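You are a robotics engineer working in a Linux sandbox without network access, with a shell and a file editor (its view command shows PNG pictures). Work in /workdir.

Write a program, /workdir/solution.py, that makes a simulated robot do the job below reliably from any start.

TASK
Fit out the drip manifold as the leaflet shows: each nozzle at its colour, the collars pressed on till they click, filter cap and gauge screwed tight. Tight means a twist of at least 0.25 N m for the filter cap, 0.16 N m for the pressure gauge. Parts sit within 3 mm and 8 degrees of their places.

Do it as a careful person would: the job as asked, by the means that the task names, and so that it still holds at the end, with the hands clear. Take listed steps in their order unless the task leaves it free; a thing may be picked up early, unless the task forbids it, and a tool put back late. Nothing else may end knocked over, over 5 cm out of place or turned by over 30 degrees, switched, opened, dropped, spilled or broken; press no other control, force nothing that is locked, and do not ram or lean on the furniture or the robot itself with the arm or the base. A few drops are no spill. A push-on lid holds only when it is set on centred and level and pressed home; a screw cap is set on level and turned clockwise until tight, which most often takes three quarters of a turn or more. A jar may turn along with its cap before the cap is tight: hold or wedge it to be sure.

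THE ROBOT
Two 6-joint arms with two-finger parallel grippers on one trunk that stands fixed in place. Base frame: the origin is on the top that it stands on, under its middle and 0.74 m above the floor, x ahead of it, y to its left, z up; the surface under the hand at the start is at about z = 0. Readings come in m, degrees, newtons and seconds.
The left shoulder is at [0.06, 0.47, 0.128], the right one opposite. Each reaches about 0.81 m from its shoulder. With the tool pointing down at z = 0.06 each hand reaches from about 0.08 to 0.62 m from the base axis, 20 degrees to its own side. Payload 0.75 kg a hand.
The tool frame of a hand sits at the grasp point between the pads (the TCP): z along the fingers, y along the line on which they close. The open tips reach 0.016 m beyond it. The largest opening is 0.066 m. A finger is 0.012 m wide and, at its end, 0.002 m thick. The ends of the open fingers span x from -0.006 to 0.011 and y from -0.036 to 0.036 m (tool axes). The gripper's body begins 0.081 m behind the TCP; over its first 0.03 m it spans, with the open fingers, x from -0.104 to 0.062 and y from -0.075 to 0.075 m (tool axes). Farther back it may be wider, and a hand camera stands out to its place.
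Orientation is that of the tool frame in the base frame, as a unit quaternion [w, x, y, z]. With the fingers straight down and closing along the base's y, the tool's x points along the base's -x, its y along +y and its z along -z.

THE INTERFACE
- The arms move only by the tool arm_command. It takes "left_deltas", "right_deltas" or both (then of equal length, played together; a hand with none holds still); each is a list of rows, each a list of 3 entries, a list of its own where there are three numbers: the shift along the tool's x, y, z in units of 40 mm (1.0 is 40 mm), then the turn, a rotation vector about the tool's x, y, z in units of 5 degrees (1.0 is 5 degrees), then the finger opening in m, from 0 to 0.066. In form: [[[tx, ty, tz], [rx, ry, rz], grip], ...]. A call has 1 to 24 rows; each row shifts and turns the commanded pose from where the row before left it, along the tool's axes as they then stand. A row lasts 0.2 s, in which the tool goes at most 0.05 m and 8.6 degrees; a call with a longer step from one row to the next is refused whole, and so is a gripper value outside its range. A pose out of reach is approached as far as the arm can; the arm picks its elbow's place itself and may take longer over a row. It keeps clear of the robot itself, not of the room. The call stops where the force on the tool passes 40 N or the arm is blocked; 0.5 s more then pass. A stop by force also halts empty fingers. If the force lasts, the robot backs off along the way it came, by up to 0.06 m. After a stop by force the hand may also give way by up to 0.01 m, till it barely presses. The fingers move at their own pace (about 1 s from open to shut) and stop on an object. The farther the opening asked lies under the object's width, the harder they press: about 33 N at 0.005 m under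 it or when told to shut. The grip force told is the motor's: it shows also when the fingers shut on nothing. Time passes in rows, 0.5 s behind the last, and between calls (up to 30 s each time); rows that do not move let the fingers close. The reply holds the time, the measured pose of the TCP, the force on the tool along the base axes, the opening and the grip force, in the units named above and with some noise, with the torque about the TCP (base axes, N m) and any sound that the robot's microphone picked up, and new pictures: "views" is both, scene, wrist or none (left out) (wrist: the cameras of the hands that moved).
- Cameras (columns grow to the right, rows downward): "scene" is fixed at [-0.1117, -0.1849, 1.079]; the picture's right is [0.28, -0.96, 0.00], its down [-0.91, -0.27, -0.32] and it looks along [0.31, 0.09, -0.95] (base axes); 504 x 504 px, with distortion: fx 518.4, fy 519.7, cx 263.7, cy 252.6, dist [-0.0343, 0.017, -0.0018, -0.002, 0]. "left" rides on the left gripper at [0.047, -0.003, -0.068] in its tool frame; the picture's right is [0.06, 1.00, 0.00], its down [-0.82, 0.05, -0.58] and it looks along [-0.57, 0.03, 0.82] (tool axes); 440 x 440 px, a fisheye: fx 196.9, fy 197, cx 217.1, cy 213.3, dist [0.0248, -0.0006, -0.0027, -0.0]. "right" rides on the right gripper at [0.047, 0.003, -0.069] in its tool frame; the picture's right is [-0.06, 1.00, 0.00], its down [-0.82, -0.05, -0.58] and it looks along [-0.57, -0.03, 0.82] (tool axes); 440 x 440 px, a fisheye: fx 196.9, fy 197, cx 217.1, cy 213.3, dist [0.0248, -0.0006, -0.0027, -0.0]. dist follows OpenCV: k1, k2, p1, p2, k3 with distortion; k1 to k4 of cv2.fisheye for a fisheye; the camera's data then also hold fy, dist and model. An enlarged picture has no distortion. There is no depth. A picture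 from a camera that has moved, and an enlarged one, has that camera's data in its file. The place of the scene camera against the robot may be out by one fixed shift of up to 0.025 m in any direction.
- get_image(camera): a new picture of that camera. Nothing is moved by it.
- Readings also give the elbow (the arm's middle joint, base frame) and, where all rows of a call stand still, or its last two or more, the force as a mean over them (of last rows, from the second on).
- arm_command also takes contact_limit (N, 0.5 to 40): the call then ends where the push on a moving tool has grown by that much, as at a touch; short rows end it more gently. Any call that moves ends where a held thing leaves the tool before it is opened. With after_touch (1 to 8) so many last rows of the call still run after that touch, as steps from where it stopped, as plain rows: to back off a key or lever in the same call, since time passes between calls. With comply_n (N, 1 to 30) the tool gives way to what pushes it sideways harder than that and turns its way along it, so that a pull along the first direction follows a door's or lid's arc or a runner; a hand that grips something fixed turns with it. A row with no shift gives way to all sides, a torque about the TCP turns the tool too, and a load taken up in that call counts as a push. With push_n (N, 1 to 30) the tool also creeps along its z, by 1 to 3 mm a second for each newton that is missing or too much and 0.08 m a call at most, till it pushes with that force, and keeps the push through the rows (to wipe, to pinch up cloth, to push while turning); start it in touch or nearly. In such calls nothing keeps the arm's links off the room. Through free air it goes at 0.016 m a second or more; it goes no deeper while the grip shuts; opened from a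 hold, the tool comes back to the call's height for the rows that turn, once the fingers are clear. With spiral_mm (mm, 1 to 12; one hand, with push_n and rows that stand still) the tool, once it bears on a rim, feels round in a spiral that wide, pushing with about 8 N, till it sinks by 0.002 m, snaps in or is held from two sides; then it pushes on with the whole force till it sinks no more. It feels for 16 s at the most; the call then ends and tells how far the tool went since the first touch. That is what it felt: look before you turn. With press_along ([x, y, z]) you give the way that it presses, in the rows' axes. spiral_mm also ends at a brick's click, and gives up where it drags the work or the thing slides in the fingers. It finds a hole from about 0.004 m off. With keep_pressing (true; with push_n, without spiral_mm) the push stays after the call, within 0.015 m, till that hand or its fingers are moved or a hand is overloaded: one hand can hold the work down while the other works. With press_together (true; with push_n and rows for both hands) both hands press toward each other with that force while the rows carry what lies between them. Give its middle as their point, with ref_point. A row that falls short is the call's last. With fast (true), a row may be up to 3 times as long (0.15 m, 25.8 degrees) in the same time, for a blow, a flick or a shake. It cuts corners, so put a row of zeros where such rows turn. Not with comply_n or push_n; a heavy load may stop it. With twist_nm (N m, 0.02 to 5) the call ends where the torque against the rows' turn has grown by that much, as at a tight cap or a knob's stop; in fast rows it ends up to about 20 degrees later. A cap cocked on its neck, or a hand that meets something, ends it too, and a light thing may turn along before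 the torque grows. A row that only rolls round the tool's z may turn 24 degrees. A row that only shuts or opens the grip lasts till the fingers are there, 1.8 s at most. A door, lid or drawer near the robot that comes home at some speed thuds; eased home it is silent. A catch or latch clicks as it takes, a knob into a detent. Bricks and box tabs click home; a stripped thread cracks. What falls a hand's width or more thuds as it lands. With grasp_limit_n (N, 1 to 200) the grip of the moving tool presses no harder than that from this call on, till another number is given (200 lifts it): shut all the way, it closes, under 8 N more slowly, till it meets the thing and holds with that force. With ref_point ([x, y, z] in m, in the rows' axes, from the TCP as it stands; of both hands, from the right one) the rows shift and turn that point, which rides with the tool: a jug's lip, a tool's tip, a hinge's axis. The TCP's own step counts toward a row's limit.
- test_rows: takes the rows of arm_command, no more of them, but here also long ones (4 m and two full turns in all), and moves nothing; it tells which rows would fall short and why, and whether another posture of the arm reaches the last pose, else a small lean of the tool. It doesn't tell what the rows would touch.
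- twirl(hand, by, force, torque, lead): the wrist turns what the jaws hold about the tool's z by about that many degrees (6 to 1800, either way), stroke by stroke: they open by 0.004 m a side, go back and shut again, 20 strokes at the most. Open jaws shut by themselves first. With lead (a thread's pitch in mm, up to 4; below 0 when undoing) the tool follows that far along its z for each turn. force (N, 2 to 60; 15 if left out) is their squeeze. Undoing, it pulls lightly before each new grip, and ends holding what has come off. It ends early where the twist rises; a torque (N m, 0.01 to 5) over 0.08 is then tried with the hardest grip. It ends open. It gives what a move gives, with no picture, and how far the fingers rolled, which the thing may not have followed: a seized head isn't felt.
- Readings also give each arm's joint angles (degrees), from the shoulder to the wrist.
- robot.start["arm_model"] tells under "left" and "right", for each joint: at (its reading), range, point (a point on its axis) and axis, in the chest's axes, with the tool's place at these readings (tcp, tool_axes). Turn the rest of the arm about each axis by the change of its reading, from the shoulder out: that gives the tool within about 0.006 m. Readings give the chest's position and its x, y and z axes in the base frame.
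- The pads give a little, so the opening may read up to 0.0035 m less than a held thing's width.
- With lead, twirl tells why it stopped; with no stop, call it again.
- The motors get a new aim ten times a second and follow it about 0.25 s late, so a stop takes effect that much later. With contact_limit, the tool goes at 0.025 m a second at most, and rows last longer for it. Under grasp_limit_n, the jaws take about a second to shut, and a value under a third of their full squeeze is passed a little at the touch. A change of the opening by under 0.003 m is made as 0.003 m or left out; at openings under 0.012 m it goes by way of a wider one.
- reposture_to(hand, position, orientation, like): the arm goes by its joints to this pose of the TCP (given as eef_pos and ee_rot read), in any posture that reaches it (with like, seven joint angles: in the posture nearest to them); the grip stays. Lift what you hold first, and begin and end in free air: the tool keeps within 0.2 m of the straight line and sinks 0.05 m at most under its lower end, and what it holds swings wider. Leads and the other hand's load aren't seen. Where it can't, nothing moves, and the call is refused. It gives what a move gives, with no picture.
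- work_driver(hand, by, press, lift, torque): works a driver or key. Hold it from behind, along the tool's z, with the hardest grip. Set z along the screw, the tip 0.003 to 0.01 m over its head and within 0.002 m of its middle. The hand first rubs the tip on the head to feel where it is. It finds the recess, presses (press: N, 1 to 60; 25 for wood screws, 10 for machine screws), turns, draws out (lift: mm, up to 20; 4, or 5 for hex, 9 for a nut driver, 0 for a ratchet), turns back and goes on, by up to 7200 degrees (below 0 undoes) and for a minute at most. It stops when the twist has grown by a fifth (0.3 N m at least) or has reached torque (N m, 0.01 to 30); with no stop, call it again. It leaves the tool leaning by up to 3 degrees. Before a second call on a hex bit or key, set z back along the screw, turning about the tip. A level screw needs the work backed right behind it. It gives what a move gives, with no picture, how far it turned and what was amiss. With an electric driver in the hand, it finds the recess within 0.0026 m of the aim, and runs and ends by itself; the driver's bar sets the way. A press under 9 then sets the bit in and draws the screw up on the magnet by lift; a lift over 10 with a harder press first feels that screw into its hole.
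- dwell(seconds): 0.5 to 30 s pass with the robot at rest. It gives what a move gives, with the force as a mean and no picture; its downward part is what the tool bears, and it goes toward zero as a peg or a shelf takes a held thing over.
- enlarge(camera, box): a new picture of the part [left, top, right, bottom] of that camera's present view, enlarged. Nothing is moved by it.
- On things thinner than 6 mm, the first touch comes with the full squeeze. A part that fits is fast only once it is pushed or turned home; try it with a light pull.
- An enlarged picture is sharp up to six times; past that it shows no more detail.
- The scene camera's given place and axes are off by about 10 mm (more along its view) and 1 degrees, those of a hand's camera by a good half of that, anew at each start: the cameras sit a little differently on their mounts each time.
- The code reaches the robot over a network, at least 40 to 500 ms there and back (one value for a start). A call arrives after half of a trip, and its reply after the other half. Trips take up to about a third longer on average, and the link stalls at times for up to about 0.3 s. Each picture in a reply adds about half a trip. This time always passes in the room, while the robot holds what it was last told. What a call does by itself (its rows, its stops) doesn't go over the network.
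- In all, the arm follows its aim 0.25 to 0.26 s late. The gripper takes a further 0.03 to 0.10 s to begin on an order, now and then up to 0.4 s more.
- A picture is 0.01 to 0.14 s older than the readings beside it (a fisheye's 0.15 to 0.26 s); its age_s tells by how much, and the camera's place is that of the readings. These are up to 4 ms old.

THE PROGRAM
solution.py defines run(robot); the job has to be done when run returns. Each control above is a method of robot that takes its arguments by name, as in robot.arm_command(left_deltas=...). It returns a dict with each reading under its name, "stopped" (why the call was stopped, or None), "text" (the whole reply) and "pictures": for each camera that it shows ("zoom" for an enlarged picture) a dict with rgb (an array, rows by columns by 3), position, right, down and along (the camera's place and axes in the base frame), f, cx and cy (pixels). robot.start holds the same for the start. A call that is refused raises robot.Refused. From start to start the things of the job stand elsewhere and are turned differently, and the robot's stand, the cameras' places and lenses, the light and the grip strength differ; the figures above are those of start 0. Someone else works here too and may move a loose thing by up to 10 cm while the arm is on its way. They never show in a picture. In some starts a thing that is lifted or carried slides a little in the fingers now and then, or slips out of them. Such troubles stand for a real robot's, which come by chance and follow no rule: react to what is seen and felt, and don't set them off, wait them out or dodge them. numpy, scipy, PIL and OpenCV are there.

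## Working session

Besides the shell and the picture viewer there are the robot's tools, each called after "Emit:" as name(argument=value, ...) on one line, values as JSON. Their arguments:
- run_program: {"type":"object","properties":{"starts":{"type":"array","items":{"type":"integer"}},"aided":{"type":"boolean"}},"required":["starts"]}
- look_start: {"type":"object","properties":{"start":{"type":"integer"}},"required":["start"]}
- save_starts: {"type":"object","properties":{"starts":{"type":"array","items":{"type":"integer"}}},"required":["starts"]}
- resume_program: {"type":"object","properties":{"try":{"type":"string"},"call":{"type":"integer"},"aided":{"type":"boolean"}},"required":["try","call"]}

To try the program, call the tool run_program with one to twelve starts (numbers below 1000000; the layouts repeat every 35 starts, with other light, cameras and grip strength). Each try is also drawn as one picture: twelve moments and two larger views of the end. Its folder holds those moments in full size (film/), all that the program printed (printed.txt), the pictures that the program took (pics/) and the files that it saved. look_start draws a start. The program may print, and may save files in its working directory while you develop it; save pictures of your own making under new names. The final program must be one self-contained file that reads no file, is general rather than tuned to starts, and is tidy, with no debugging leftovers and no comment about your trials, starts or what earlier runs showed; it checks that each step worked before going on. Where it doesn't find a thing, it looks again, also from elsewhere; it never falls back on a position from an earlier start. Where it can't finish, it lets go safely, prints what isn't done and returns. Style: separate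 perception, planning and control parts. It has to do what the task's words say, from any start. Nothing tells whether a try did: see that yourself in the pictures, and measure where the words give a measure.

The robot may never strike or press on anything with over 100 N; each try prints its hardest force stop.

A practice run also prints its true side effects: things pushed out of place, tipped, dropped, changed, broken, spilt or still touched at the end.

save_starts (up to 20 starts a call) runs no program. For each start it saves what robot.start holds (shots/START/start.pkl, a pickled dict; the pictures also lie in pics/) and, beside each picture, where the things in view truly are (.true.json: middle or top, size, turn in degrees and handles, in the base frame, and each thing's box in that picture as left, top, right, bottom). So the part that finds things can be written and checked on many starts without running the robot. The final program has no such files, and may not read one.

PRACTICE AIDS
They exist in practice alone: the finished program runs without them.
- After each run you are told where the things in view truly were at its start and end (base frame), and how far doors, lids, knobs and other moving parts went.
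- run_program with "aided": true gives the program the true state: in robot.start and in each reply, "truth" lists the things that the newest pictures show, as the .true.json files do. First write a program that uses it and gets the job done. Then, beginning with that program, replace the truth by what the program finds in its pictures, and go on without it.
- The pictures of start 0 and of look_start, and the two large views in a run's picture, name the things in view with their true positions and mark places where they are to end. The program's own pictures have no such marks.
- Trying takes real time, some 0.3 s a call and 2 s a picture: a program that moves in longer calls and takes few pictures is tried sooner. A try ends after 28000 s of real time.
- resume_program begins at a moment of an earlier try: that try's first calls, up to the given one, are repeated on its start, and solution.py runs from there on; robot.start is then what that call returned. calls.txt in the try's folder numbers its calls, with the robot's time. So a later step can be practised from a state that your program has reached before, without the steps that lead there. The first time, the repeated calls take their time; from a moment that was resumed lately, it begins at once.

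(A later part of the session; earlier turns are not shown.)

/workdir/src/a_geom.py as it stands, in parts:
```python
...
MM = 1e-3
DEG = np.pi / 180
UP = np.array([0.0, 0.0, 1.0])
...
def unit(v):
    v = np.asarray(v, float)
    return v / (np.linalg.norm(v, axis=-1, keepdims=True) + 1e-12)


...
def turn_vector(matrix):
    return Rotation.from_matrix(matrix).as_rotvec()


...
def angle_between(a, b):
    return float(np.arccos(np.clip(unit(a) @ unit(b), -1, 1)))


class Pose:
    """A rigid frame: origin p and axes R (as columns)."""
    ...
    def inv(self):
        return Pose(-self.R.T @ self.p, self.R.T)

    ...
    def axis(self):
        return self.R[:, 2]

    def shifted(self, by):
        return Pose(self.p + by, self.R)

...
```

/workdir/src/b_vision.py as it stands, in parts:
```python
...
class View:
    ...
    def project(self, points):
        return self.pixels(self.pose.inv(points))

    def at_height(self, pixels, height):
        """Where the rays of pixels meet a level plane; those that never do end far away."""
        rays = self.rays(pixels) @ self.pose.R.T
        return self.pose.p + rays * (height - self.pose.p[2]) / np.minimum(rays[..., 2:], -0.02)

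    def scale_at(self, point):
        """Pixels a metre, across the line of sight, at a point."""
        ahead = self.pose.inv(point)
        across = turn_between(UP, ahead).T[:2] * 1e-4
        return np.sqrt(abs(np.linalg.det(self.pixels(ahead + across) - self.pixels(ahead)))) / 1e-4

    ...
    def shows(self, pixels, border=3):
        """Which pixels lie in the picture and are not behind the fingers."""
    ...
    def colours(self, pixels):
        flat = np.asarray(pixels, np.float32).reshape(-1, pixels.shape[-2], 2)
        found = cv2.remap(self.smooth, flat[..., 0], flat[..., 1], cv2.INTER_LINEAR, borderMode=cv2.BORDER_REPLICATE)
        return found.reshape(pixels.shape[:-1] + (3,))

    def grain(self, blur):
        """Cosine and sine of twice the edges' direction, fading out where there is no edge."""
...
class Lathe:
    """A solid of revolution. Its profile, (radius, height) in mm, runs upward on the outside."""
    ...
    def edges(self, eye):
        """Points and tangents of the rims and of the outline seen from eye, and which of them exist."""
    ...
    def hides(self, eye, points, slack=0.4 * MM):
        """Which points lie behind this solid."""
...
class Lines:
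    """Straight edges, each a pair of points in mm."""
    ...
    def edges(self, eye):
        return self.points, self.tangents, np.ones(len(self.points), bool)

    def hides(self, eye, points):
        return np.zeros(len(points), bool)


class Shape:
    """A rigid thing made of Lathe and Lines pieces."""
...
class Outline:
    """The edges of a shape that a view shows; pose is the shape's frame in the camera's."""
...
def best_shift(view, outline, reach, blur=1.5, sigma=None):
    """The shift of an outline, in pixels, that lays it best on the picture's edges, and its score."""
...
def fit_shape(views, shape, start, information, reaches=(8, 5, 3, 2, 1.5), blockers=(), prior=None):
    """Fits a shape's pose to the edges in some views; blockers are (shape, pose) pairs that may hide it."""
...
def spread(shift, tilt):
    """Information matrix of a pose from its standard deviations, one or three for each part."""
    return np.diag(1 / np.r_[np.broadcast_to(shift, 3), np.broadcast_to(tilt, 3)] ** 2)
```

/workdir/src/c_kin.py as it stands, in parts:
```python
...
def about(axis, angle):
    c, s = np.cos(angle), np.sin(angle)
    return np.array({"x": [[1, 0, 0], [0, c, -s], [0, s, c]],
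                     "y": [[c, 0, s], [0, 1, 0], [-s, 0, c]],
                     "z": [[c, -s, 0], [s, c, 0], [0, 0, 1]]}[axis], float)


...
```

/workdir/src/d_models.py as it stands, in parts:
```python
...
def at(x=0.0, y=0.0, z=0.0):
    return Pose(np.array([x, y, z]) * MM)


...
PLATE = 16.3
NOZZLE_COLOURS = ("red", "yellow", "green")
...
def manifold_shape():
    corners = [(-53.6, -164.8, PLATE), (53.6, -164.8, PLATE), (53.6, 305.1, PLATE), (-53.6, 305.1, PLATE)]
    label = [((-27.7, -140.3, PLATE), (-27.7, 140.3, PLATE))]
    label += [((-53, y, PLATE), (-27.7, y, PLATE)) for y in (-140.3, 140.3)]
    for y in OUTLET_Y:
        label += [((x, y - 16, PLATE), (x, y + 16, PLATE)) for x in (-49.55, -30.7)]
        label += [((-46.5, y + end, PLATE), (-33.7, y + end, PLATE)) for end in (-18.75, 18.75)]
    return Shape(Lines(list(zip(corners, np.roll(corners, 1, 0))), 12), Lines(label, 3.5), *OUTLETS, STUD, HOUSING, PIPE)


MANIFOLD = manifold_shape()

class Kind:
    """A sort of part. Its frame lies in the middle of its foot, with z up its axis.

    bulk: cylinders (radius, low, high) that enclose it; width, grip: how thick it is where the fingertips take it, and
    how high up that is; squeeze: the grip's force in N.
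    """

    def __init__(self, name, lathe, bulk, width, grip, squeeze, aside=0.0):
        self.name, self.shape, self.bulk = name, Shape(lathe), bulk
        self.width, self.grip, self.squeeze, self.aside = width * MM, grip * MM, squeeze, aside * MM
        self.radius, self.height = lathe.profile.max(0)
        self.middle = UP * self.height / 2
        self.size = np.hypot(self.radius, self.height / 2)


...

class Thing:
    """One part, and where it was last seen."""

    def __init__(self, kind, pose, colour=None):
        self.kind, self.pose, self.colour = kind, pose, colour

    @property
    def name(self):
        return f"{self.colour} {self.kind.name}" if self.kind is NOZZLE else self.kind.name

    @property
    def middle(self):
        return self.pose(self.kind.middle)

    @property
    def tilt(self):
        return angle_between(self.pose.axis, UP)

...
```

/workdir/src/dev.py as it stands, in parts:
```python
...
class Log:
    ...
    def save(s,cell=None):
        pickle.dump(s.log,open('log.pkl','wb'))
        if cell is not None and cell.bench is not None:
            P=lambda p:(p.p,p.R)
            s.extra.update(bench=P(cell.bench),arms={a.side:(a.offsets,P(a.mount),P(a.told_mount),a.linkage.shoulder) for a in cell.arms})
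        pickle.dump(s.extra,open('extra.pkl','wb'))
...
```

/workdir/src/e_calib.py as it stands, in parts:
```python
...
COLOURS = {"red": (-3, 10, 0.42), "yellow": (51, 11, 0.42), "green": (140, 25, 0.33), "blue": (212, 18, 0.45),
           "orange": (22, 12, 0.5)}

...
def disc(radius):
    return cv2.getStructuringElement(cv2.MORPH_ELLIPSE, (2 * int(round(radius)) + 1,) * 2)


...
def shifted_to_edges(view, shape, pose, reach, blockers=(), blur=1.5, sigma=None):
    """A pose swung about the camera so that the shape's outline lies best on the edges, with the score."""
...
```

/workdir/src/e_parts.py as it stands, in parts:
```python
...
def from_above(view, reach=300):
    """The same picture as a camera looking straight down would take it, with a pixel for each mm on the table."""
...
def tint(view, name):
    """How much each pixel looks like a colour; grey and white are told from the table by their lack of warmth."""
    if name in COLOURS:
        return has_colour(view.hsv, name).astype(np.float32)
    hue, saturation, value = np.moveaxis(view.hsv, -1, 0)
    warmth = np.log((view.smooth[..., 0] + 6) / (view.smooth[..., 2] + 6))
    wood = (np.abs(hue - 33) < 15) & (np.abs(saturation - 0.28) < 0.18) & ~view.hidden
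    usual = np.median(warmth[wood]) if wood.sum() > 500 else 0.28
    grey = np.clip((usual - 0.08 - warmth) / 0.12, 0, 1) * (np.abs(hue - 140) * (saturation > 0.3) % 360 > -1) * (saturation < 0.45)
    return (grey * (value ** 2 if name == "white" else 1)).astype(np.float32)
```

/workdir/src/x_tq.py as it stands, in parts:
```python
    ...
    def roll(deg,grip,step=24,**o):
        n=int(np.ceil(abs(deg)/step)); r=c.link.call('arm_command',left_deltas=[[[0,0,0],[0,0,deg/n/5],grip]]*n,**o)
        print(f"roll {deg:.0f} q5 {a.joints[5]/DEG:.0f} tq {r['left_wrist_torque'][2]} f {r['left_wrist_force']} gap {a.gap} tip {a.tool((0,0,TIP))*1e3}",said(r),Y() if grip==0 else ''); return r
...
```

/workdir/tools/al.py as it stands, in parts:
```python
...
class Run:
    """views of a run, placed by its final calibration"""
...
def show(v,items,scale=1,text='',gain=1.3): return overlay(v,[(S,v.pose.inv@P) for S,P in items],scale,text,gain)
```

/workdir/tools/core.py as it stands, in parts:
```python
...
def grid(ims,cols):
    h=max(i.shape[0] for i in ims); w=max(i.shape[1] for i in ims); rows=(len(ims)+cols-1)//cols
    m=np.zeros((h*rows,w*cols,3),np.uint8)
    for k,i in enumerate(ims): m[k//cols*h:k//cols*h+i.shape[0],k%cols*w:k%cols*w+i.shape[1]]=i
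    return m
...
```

View /workdir/v/a.png

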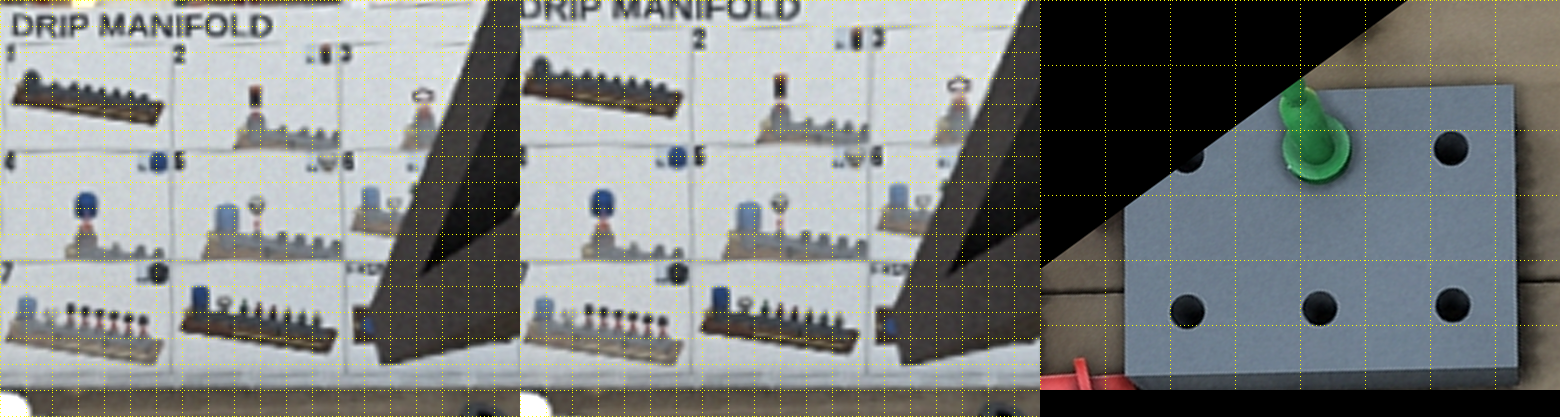

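```bash
cd /workdir && python - <<'E'
s=open('src/d_models.py').read()
a=s.index('class Kind:'); b=s.index('class Thing:')
s=s[:a]+'''def frame_lines(width, depth, z=0.0, spacing=6):
    corners = np.array([(-1, -1, 0), (1, -1, 0), (1, 1, 0), (-1, 1, 0)]) * [width / 2, depth / 2, 0] + [0, 0, z]
    return Lines(list(zip(corners, np.roll(corners, 1, 0))), spacing)


BLOCK_TOP = 16.0
BLOCK = Shape(frame_lines(122, 89, BLOCK_TOP, 4),
              *[Lathe([(5.3, BLOCK_TOP), (5.3, 3)], rims=[0], walls=[], pose=at(x, y), around=16)
                for x in (-41, 0, 41) for y in (-25, 25)])
LEAFLET_LEAN = Pose(R=about("y", 25 * DEG))         # its frame lies in the middle of its lower edge


def leaflet_shape(height):
    low, high = (LEAFLET_LEAN([[0, -212, z], [0, 212, z]]) for z in (0, height))
    return Shape(Lines([low, (low[0], high[0]), (low[1], high[1])], 5))


class Kind:
    """A sort of part. Its frame lies in the middle of its foot, with z up its axis.

    bulk: cylinders (radius, low, high) that enclose it. tints: its colours. rests: the ways in which it comes to lie,
    each a tilt in degrees and the height of its middle. The fingertips take it at the height grip, aside of its axis,
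    where it is width thick, with squeeze newtons.
    """

    def __init__(self, name, lathe, bulk, tints, rests, width, grip, squeeze, aside=0.0):
        self.name, self.shape, self.bulk, self.tints = name, Shape(lathe), bulk, tints
        self.rests = [(tilt * DEG, height * MM) for tilt, height in rests]
        self.width, self.grip, self.squeeze, self.aside = width * MM, grip * MM, squeeze, aside * MM
        self.radius, self.height = lathe.profile.max(0)
        self.middle = UP * self.height / 2
        self.size = np.hypot(self.radius, self.height / 2)
        self.skin = np.vstack([lathe.circle[::4] * r + UP * z for a, b in zip(lathe.profile, lathe.profile[1:])
                               for r, z in np.linspace(a, b, int(np.linalg.norm(b - a) / (3 * MM)) + 3)[1:-1]])

    def resting(self, middle, tilt, heading=0.0):
        axes = about("z", heading) @ about("y", tilt)
        return Pose(middle - axes @ self.middle, axes)


SCREEN = Kind("filter screen",
              Lathe([(0, 0), (13.5, 0), (15.25, 2), (15.25, 8), (14.55, 8), (14.55, 54), (15.25, 54), (15.25, 60), (13.5, 62),
                     (0, 62)], rims=[1, 2, 3, 6, 7, 8], walls=[2, 4, 6]),
              [(15.5, 0, 62)], ["orange"], [(0, 31), (90, 15.2)], width=30, grip=48, squeeze=12)
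RING = Kind("sealing ring",
            Lathe([(22.3, 0), (26.4, 0), (26.4, 5), (22.3, 5), (22.3, 0)], rims=[0, 1, 2, 3], walls=[1], around=64),
            [(27, 0, 5)], ["red"], [(0, 18.5), (0, 2.5), (20, 14)], width=5, grip=0, squeeze=10, aside=23.9)
CAP = Kind("filter cap",
           Lathe([(0, 40), (22, 40), (22, 0), (26.7, 0), (26.7, 39.3), (25.7, 43.4), (15, 46.4), (0, 48)], rims=[2, 3, 5],
                 walls=[3, 4], around=64),
           [(27.5, 0, 48)], ["blue"], [(0, 24), (90, 27), (180, 24)], width=54, grip=24, squeeze=20)
GAUGE = Kind("pressure gauge",
             Lathe([(0, 9), (6.3, 9), (6.3, 0), (11, 0), (11, 18), (21, 18), (21, 33), (19.7, 34.2), (0, 34.2)],
                   rims=[2, 3, 5, 6, 7], walls=[3, 5], around=56),
             [(11, 0, 18), (21, 18, 34)], ["white", "grey"], [(0, 17), (0, 25), (62, 18), (90, 21), (180, 17)],
             width=42, grip=21, squeeze=20)
NOZZLE = Kind("nozzle",
              Lathe([(0, 0), (3.6, 0), (4.85, 1.5), (4.85, 13), (10.5, 13), (10.5, 16), (6.05, 16), (6.05, 35), (2.9, 39.2),
                     (2.9, 44), (4, 44), (2.45, 52), (0, 52)], rims=[1, 4, 5, 10, 11], walls=[2, 4, 6, 7, 8, 10], around=40),
              [(5, 0, 13), (10.5, 13, 16), (6, 16, 37), (4, 37, 52)], NOZZLE_COLOURS, [(0, 27), (102, 8), (66, 15)],
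              width=12, grip=19, squeeze=25)
COLLAR = Kind("lock collar",
              Lathe([(11.5, 0), (14.7, 0), (14.7, 16), (6.35, 16), (6.35, 13.2), (11.5, 13.2), (11.5, 0)],
                    rims=[0, 1, 2, 3], walls=[1]),
              [(15, 0, 16)], ["grey"], [(0, 8), (180, 8), (90, 14.7)], width=29.5, grip=5, squeeze=25)
KINDS = (RING, CAP, SCREEN, NOZZLE, COLLAR, GAUGE)


'''+s[b:]
s=s.replace('''    corners = [(-53.6, -164.8, PLATE), (53.6, -164.8, PLATE), (53.6, 305.1, PLATE), (-53.6, 305.1, PLATE)]
''','''    corners = [(-53.6, -164.8, PLATE), (53.6, -164.8, PLATE), (53.6, 305.1, PLATE), (-53.6, 305.1, PLATE)]
''')
open('src/d_models.py','w').write(s)
s=open('src/e_parts.py').read()
s=s.replace(" * (np.abs(hue - 140) * (saturation > 0.3) % 360 > -1) * (saturation < 0.45)"," * (saturation < 0.45)")
s+='''

def spots(above, kind, colour):
    """Where a colour stands out in a patch of about a kind's size: (strength, pixel) for each such place."""
    mask, seen = tint(above, colour), (~above.hidden).astype(np.float32)
    size = {NOZZLE: 6, RING: 20}.get(kind, 0.6 * kind.radius / MM)
    inner, outer = (cv2.GaussianBlur(mask * seen, (0, 0), s) / (cv2.GaussianBlur(seen, (0, 0), s) + 0.05) for s in (size, 2.2 * size))
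    response = (inner - outer) * seen
    least = 0.04 if kind is RING else 0.12
    rows, columns = np.nonzero((response >= cv2.dilate(response, disc(size + 4))) & (response > least))
    return [(response[row, column] / least, np.array([column, row], float)) for row, column in zip(rows, columns)]


def colour_share(view, kind, pose, colour, blockers=()):
    """The share of a part's visible skin that shows a colour."""
    points = kind.skin[~kind.shape.hides(pose.inv(view.pose.p), kind.skin)]
    for other, place in blockers:
        points = points[~other.hides(place.inv(view.pose.p), place.inv(pose(points)))]
    pixels = view.project(pose(points))
    pixels = pixels[view.shows(pixels)].round().astype(int)
    return float(tint(view, colour)[pixels[:, 1], pixels[:, 0]].mean()) if len(pixels) > 5 else 0.0


def fit_near(view, kind, guesses, reach, blockers=(), tries=3):
    """The best fit of a part from some guesses of its pose, each of which may be a reach off sideways."""
    starts = []
    for guess in guesses:
        middle = guess(kind.middle)
        scale = view.scale_at(middle)
        pose, score = shifted_to_edges(view, kind.shape, guess, min(reach * scale, 120), blockers, max(1.5, round(scale / 2500)))
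        ray = pose(kind.middle) - view.pose.p
        starts.append((score, pose.shifted(ray * (middle[2] - pose(kind.middle)[2]) / min(ray[2], -0.02)), guess))
    fits = []
    for _, pose, guess in sorted(starts, key=lambda start: -start[0])[:tries]:
        upright = abs(guess.axis[2]) > 0.999
        prior = Pose(pose.p, guess.R)
        loose = spread([0.01, 0.01, 0.002 if upright else 0.004], 0.7 * DEG if upright else 10 * DEG)
        fits.append(fit_shape([view], kind.shape, prior, loose, (9, 7, 5, 4, 3, 2), blockers))
    return max(fits, key=lambda fit: fit.support)


def recognise(view, kind, colour, eye, point, blockers=()):
    """The part that a close picture shows where the ray from eye to a point saw its colour, or None."""
    def guesses(rests):
        for tilt, height in rests:
            middle = eye + (point - eye) * (height - eye[2]) / (point[2] - eye[2])
            for heading in np.arange(0, 360, 15 if np.sin(tilt) > 0.1 else 360):
                yield kind.resting(middle, tilt, heading * DEG)

    best = None
    for rests, enough in (([rest for rest in kind.rests if np.sin(rest[0]) < 0.1], 0.72), (kind.rests, 0.0)):
        fit = fit_near(view, kind, list(guesses(rests)), 0.02, blockers, 2 if enough else 6)
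        fit.share = colour_share(view, kind, fit.pose, colour, blockers)
        best = fit
        if fit.support > enough:
            break
    return best


def find_block(aboves, bench):
    """The nozzle block's frame from the views that show it, or None."""
    found = []
    for above in aboves:
        for yaw in np.arange(0, 180, 4) * DEG:
            guess = Pose(above.pose.p * [1, 1, 0], about("z", yaw))
            outline = Outline(above, BLOCK, above.pose.inv @ guess)
            if len(outline.points) > 100:
                shift, score = best_shift(above, outline, 230, 2.0, 1000)
                middle = above.at_height(above.project(guess(UP * BLOCK_TOP * MM)) + shift, BLOCK_TOP * MM)
                found.append((score, above, Pose(middle * [1, 1, 0], guess.R)))
    flat = spread([0.01, 0.01, 0.001], [0.2 * DEG, 0.2 * DEG, 5 * DEG])
    fits = [fit_shape([above], BLOCK, pose, flat, (4, 3, 2)) for _, above, pose in sorted(found, key=lambda item: -item[0])[:5]]
    return max(fits, key=lambda fit: fit.support, default=None)


def find_leaflet(views, bench):
    """The leaflet's frame: a search over the places behind the manifold, then a fit."""
    shape, best = leaflet_shape(200), (0.0, None)
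    points, tangents, _ = shape.edges(None)
    shifts = np.array([(x, y, 0) for x in np.arange(120, 290, 5) for y in np.arange(-80, 260, 6)]) * MM
    for yaw in np.arange(-12, 13, 2) * DEG:
        axes = bench.R @ about("z", yaw)
        places, score = bench(shifts)[:, None] + points[::3] @ axes.T, 0
        for view in views:
            pixels = view.project(places)
            along = unit(view.project(places[len(places) // 2] + 1e-3 * tangents[::3] @ axes.T) - pixels[len(places) // 2])
            field = cv2.remap(view.grain(2.5), pixels.astype(np.float32), None, cv2.INTER_NEAREST)
            score = score + (field * np.c_[along[:, 1] ** 2 - along[:, 0] ** 2, -2 * along.prod(1)]).sum((1, 2))
        best = max(best, (score.max(), Pose(bench(shifts[score.argmax()]), axes)), key=lambda item: item[0])
    return fit_shape(views, shape, best[1], spread([0.01, 0.01, 0.002], [0.3 * DEG, 2 * DEG, 3 * DEG]), (5, 4, 3, 2))
'''
open('src/e_parts.py','w').write(s)
E
cd tools; cat > q6.py <<'E'
exec(open('al.py').read())
ims=[]
for s in (1,7,14,16):
    R=Run(f'021_start{s}'); F=[i for i,p in enumerate(R.pics) if p['call']>=R.extra['survey'] and not p['zoom']]
    V=[R.view(i) for i in F]; t=time.time(); L=find_leaflet([V[4],V[2],V[6]],R.bench); t1=time.time()
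    A=[from_above(v) for v in V]; B=find_block(A[-2:],R.bench)
    print(s,'leaflet',R.bench.inv(L.pose.p)*1e3,turn_vector(L.pose.R)/DEG,round(L.support,2),'block',B.pose.p*1e3,turn_vector(B.pose.R)[2]/DEG,round(B.support,2),B.count,round(t1-t,1),round(time.time()-t1,1))
    ims.append(show(V[4],[(leaflet_shape(297),L.pose)]))
    T={(t['name'],tuple(t['centre'])):t for c,t in R.extra['close']}; off=R.bench.p-([.312,-.091,0] if s!=16 else R.bench.p); hits={k:[] for k in T}; false={}
    for a in A[:4]+A[5:]:
        for k in KINDS:
            for col in k.tints[:1] if k is not NOZZLE else k.tints:
                for st,px in spots(a,k,col):
                    m=[key for key,t in T.items() if t['name'] in (k.name,col+' nozzle'*(k is NOZZLE)) and np.linalg.norm(a.project(np.array(t['centre'])+off)-px)<22]
                    if m: hits[m[0]].append(round(float(st),1))
                    elif np.linalg.norm(px-300)<230: false[k.name]=false.get(k.name,0)+1
    print('  ',' | '.join(f"{k[0].split()[-1][:4]} {sorted(v)[::-1][:3]}" for k,v in hits.items()),false)
    if s==7: ex=[A[2].rgb,(np.dstack([tint(A[2],'white'),tint(A[2],'grey'),tint(A[2],'orange')])*255*~A[2].hidden[...,None]).astype(np.uint8),A[7].rgb,(np.dstack([tint(A[7],'red')+tint(A[7],'yellow'),tint(A[7],'grey'),tint(A[7],'green')])*255*~A[7].hidden[...,None]).astype(np.uint8)]
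save('../v/a.png',grid([cv2.resize(i,(400,400),interpolation=cv2.INTER_AREA) for i in ims+ex],4))
E
python q6.py
```

```text
1 leaflet [186.97   71.214   3.082] [-0.003  1.037 -0.239] 0.59 block [ 230.54  -360.343    0.93 ] 66.09991751219573 0.61 200 0.3 2.4
   scre [4.0, 1.4] | cap [3.9, 3.3, 3.1] | ring [] | gaug [3.4, 2.1, 1.9] | coll [4.0, 3.9, 3.9] | nozz [3.6, 3.5] | nozz [3.9, 3.8, 3.8] | coll [4.1, 3.9, 3.8] | coll [4.1, 4.0] | coll [3.7, 3.7] | coll [4.0, 3.9] | nozz [4.2, 3.7, 3.5] | nozz [3.6, 3.3, 3.0] | coll [4.0] | nozz [4.1, 3.8, 3.7] | nozz [4.1, 3.8, 3.7] {'filter screen': 26, 'nozzle': 23, 'lock collar': 88, 'pressure gauge': 6, 'sealing ring': 9}
7 leaflet [187.932  70.328   2.368] [-0.008  1.175  0.647] 0.6 block [ 316.103 -351.714    1.137] 90.50018998869474 0.93 167 0.3 2.4
   cap [3.9, 3.8, 1.4] | scre [3.1] | ring [] | gaug [3.2, 2.9] | nozz [3.7, 3.5] | nozz [3.9, 3.8, 3.7] | coll [3.6, 3.6, 3.1] | coll [3.7, 3.0, 3.0] | coll [3.7, 3.5] | coll [3.7, 3.4, 3.2] | coll [3.8, 3.5] | nozz [4.1, 3.7, 3.5] | nozz [4.0, 3.9, 3.8] | nozz [4.2, 3.6, 3.0] | coll [3.6] | nozz [4.0, 3.8] {'filter screen': 19, 'nozzle': 25, 'lock collar': 97, 'pressure gauge': 4, 'sealing ring': 9, 'filter cap': 1}
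14 leaflet [187.246 125.179  -0.249] [-0.161  0.227 -0.887] 0.76 block [ 314.301 -355.78     0.939] 90.9046538364658 0.86 200 0.3 2.4
   cap [3.7, 3.6, 3.4] | scre [1.7] | ring [1.5, 1.1] | coll [3.7, 3.5, 3.5] | gaug [4.0, 3.8, 3.6] | leaf [] | nozz [4.1, 3.9] | nozz [3.5, 3.5, 3.5] | coll [3.8, 3.4, 3.1] | coll [3.7, 3.4] | coll [3.6, 3.0] | coll [3.5, 3.3, 1.2] | nozz [4.0, 3.8, 3.4] | nozz [3.7, 3.6, 3.5] | nozz [4.2, 3.7, 3.4] | coll [3.4] | nozz [4.2, 3.6] {'sealing ring': 8, 'filter screen': 14, 'nozzle': 23, 'lock collar': 96, 'pressure gauge': 20, 'filter cap': 1}
16 leaflet [187.184  67.516   2.125] [-0.062  1.457 -0.471] 0.81 block [ 247.903 -421.867    0.992] 97.81525444567416 0.62 200 0.3 2.4
   cap [4.0, 3.9] | ring [2.2, 1.5, 1.4] | gaug [3.8, 3.7, 3.3] | scre [3.8, 3.8] | nozz [4.1, 3.9] | nozz [4.1, 3.8, 3.8] | nozz [4.0, 3.9, 3.8] | coll [3.6, 3.5, 2.8] | coll [3.6, 3.2, 2.7] | coll [3.6, 3.6, 3.6] | coll [3.3, 3.2, 3.1] | coll [3.5, 3.4, 3.3] | nozz [3.8, 3.7] | nozz [4.0, 3.9, 3.7] | nozz [4.0, 4.0, 3.8] | coll [3.5, 3.5] {'filter screen': 10, 'nozzle': 25, 'lock collar': 103, 'filter cap': 1, 'sealing ring': 7, 'pressure gauge': 1}
```

View /workdir/v/a.png

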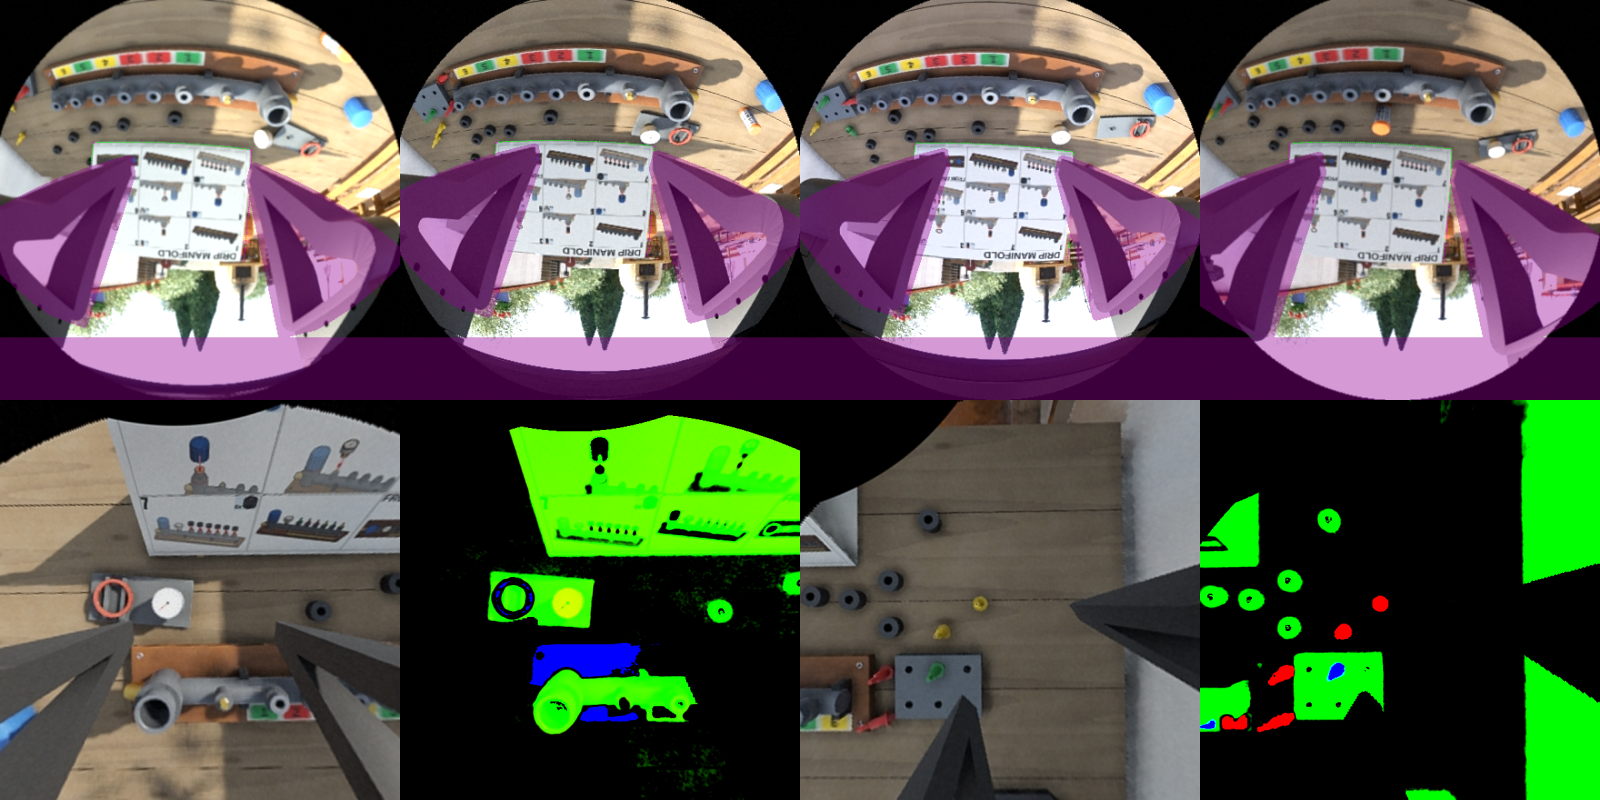

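```bash
cd /workdir
sed -i 's/"orange": (22, 12, 0.5)}/"orange": (26, 18, 0.46), "coral": (5, 12, 0.35)}/' src/e_calib.py; sed -i 's/\[(27, 0, 5)\], \["red"\]/[(27, 0, 5)], ["coral"]/' src/d_models.py
cd tools; cat > q7.py <<'E'
exec(open('al.py').read())
KN={k.name:k for k in KINDS}; bad=[]; res={}
for s in (1,7,14,16):
    R=Run(f'021_start{s}'); off=R.bench.p-([.312,-.091,0] if s!=16 else R.bench.p)
    for call,t in R.extra['close']:
        k=KN.get(t['name'],NOZZLE if t['name'].endswith('nozzle') else None)
        if k is None: continue
        v=R.view([i for i,p in enumerate(R.pics) if p['call']==call][0]); X=np.array(t['centre'])+off; col=t['name'].split()[0] if k is NOZZLE else k.tints[0]
        if v.shows(v.project(k.skin+X-k.middle)).mean()<.7: continue
        t0=time.time(); F=recognise(v,k,col,v.pose.p,X,[(MANIFOLD,R.bench)]); m=F.pose(k.middle); tilt=angle_between(F.pose.axis,UP)/DEG
        res.setdefault(k.name,[]).append(f"{F.support:.2f}/{F.share:.2f}/{(m-X)[2]*1e3:.0f}"+(f"/T{tilt:.0f}:{t['tilt']}" if max(tilt,t['tilt'])>4 else '')+(f"/D{np.linalg.norm(m-X)*1e3:.0f}" if np.linalg.norm(m-X)>.006 else ''))
        if F.support<.62 or abs(tilt-t['tilt'])>8: bad.append(cv2.resize(show(v,[(k.shape,F.pose)],1.5,f'{s} {F.support:.2f}')[130:530,130:530],(260,260),interpolation=cv2.INTER_AREA))
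        if k in(RING,SCREEN):
            p=v.project(F.pose(k.skin[k.skin[:,2]>k.height-.0005])).astype(int); print(k.name[-4:],np.median(v.hsv[p[:,1].clip(0,439),p[:,0].clip(0,439)],0).round(2),np.median(v.hsv[::9,::9].reshape(-1,3),0).round(2),end='; ')
print()
for k,v in res.items(): print(k,' '.join(v))
save('../v/a.png',grid(bad[:12],6))
E
time python q7.py
```

```text
reen [36.84  0.33  1.  ] [36.7   0.29  0.72]; ring [12.69  0.52  1.  ] [39.01  0.21  0.67]; reen [28.91  0.41  1.  ] [35.41  0.28  0.78]; ring [11.15  0.46  1.  ] [36.34  0.19  0.46]; reen [29.69  0.42  1.  ] [29.69  0.23  0.51]; ring [10.02  0.55  1.  ] [34.41  0.25  0.73]; ring [9.82 0.56 0.97] [33.64  0.21  0.61]; reen [27.97  0.52  1.  ] [30.11  0.22  0.36]; 
filter screen 0.77/0.19/2 0.79/0.15/2 0.54/0.18/1 0.76/0.51/2
sealing ring 0.40/0.53/-2/T19:0 0.50/1.00/-0 0.51/0.95/1 0.77/0.95/4
pressure gauge 0.85/0.23/-1/T61:62 0.79/0.77/0 0.71/0.71/1 0.77/0.72/-1
lock collar 0.90/0.92/4 0.70/0.86/2 0.72/1.00/1 0.83/0.96/2 0.71/0.99/2 0.80/0.88/2 0.95/0.87/1 0.79/0.98/2 0.77/0.94/2 0.64/0.99/3 0.64/0.98/1 0.89/0.90/1 0.88/0.95/4 0.85/0.86/3 0.76/0.91/2 0.90/0.99/3 0.60/0.99/2 0.92/0.94/3 0.63/0.89/1 0.85/1.00/3 0.81/0.99/3 0.90/0.99/3 0.90/0.98/3 0.91/0.99/3
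nozzle 0.80/0.88/0/T102:102 0.82/0.95/-1 0.74/1.00/-0 0.88/0.98/-1/T103:102 0.84/0.95/-1 0.84/0.94/-1 0.84/0.93/-1/T68:68 0.87/0.92/-0 0.87/0.96/-1 0.97/0.99/-2 0.91/0.94/-1 0.59/0.87/1/D11 0.88/0.98/-0 0.76/0.85/-1/T67:67 0.94/0.94/-2 0.76/0.68/-1/T103:102 0.78/0.96/0 0.85/0.98/0 0.76/0.93/0 0.88/0.92/-1 0.88/0.87/-2 0.86/0.99/1 0.95/0.93/-2 0.88/0.92/-2
filter cap 0.84/0.51/2 0.94/0.61/3 0.92/0.83/3
real	0m17.613s
user	0m17.533s
sys	0m0.204s
```

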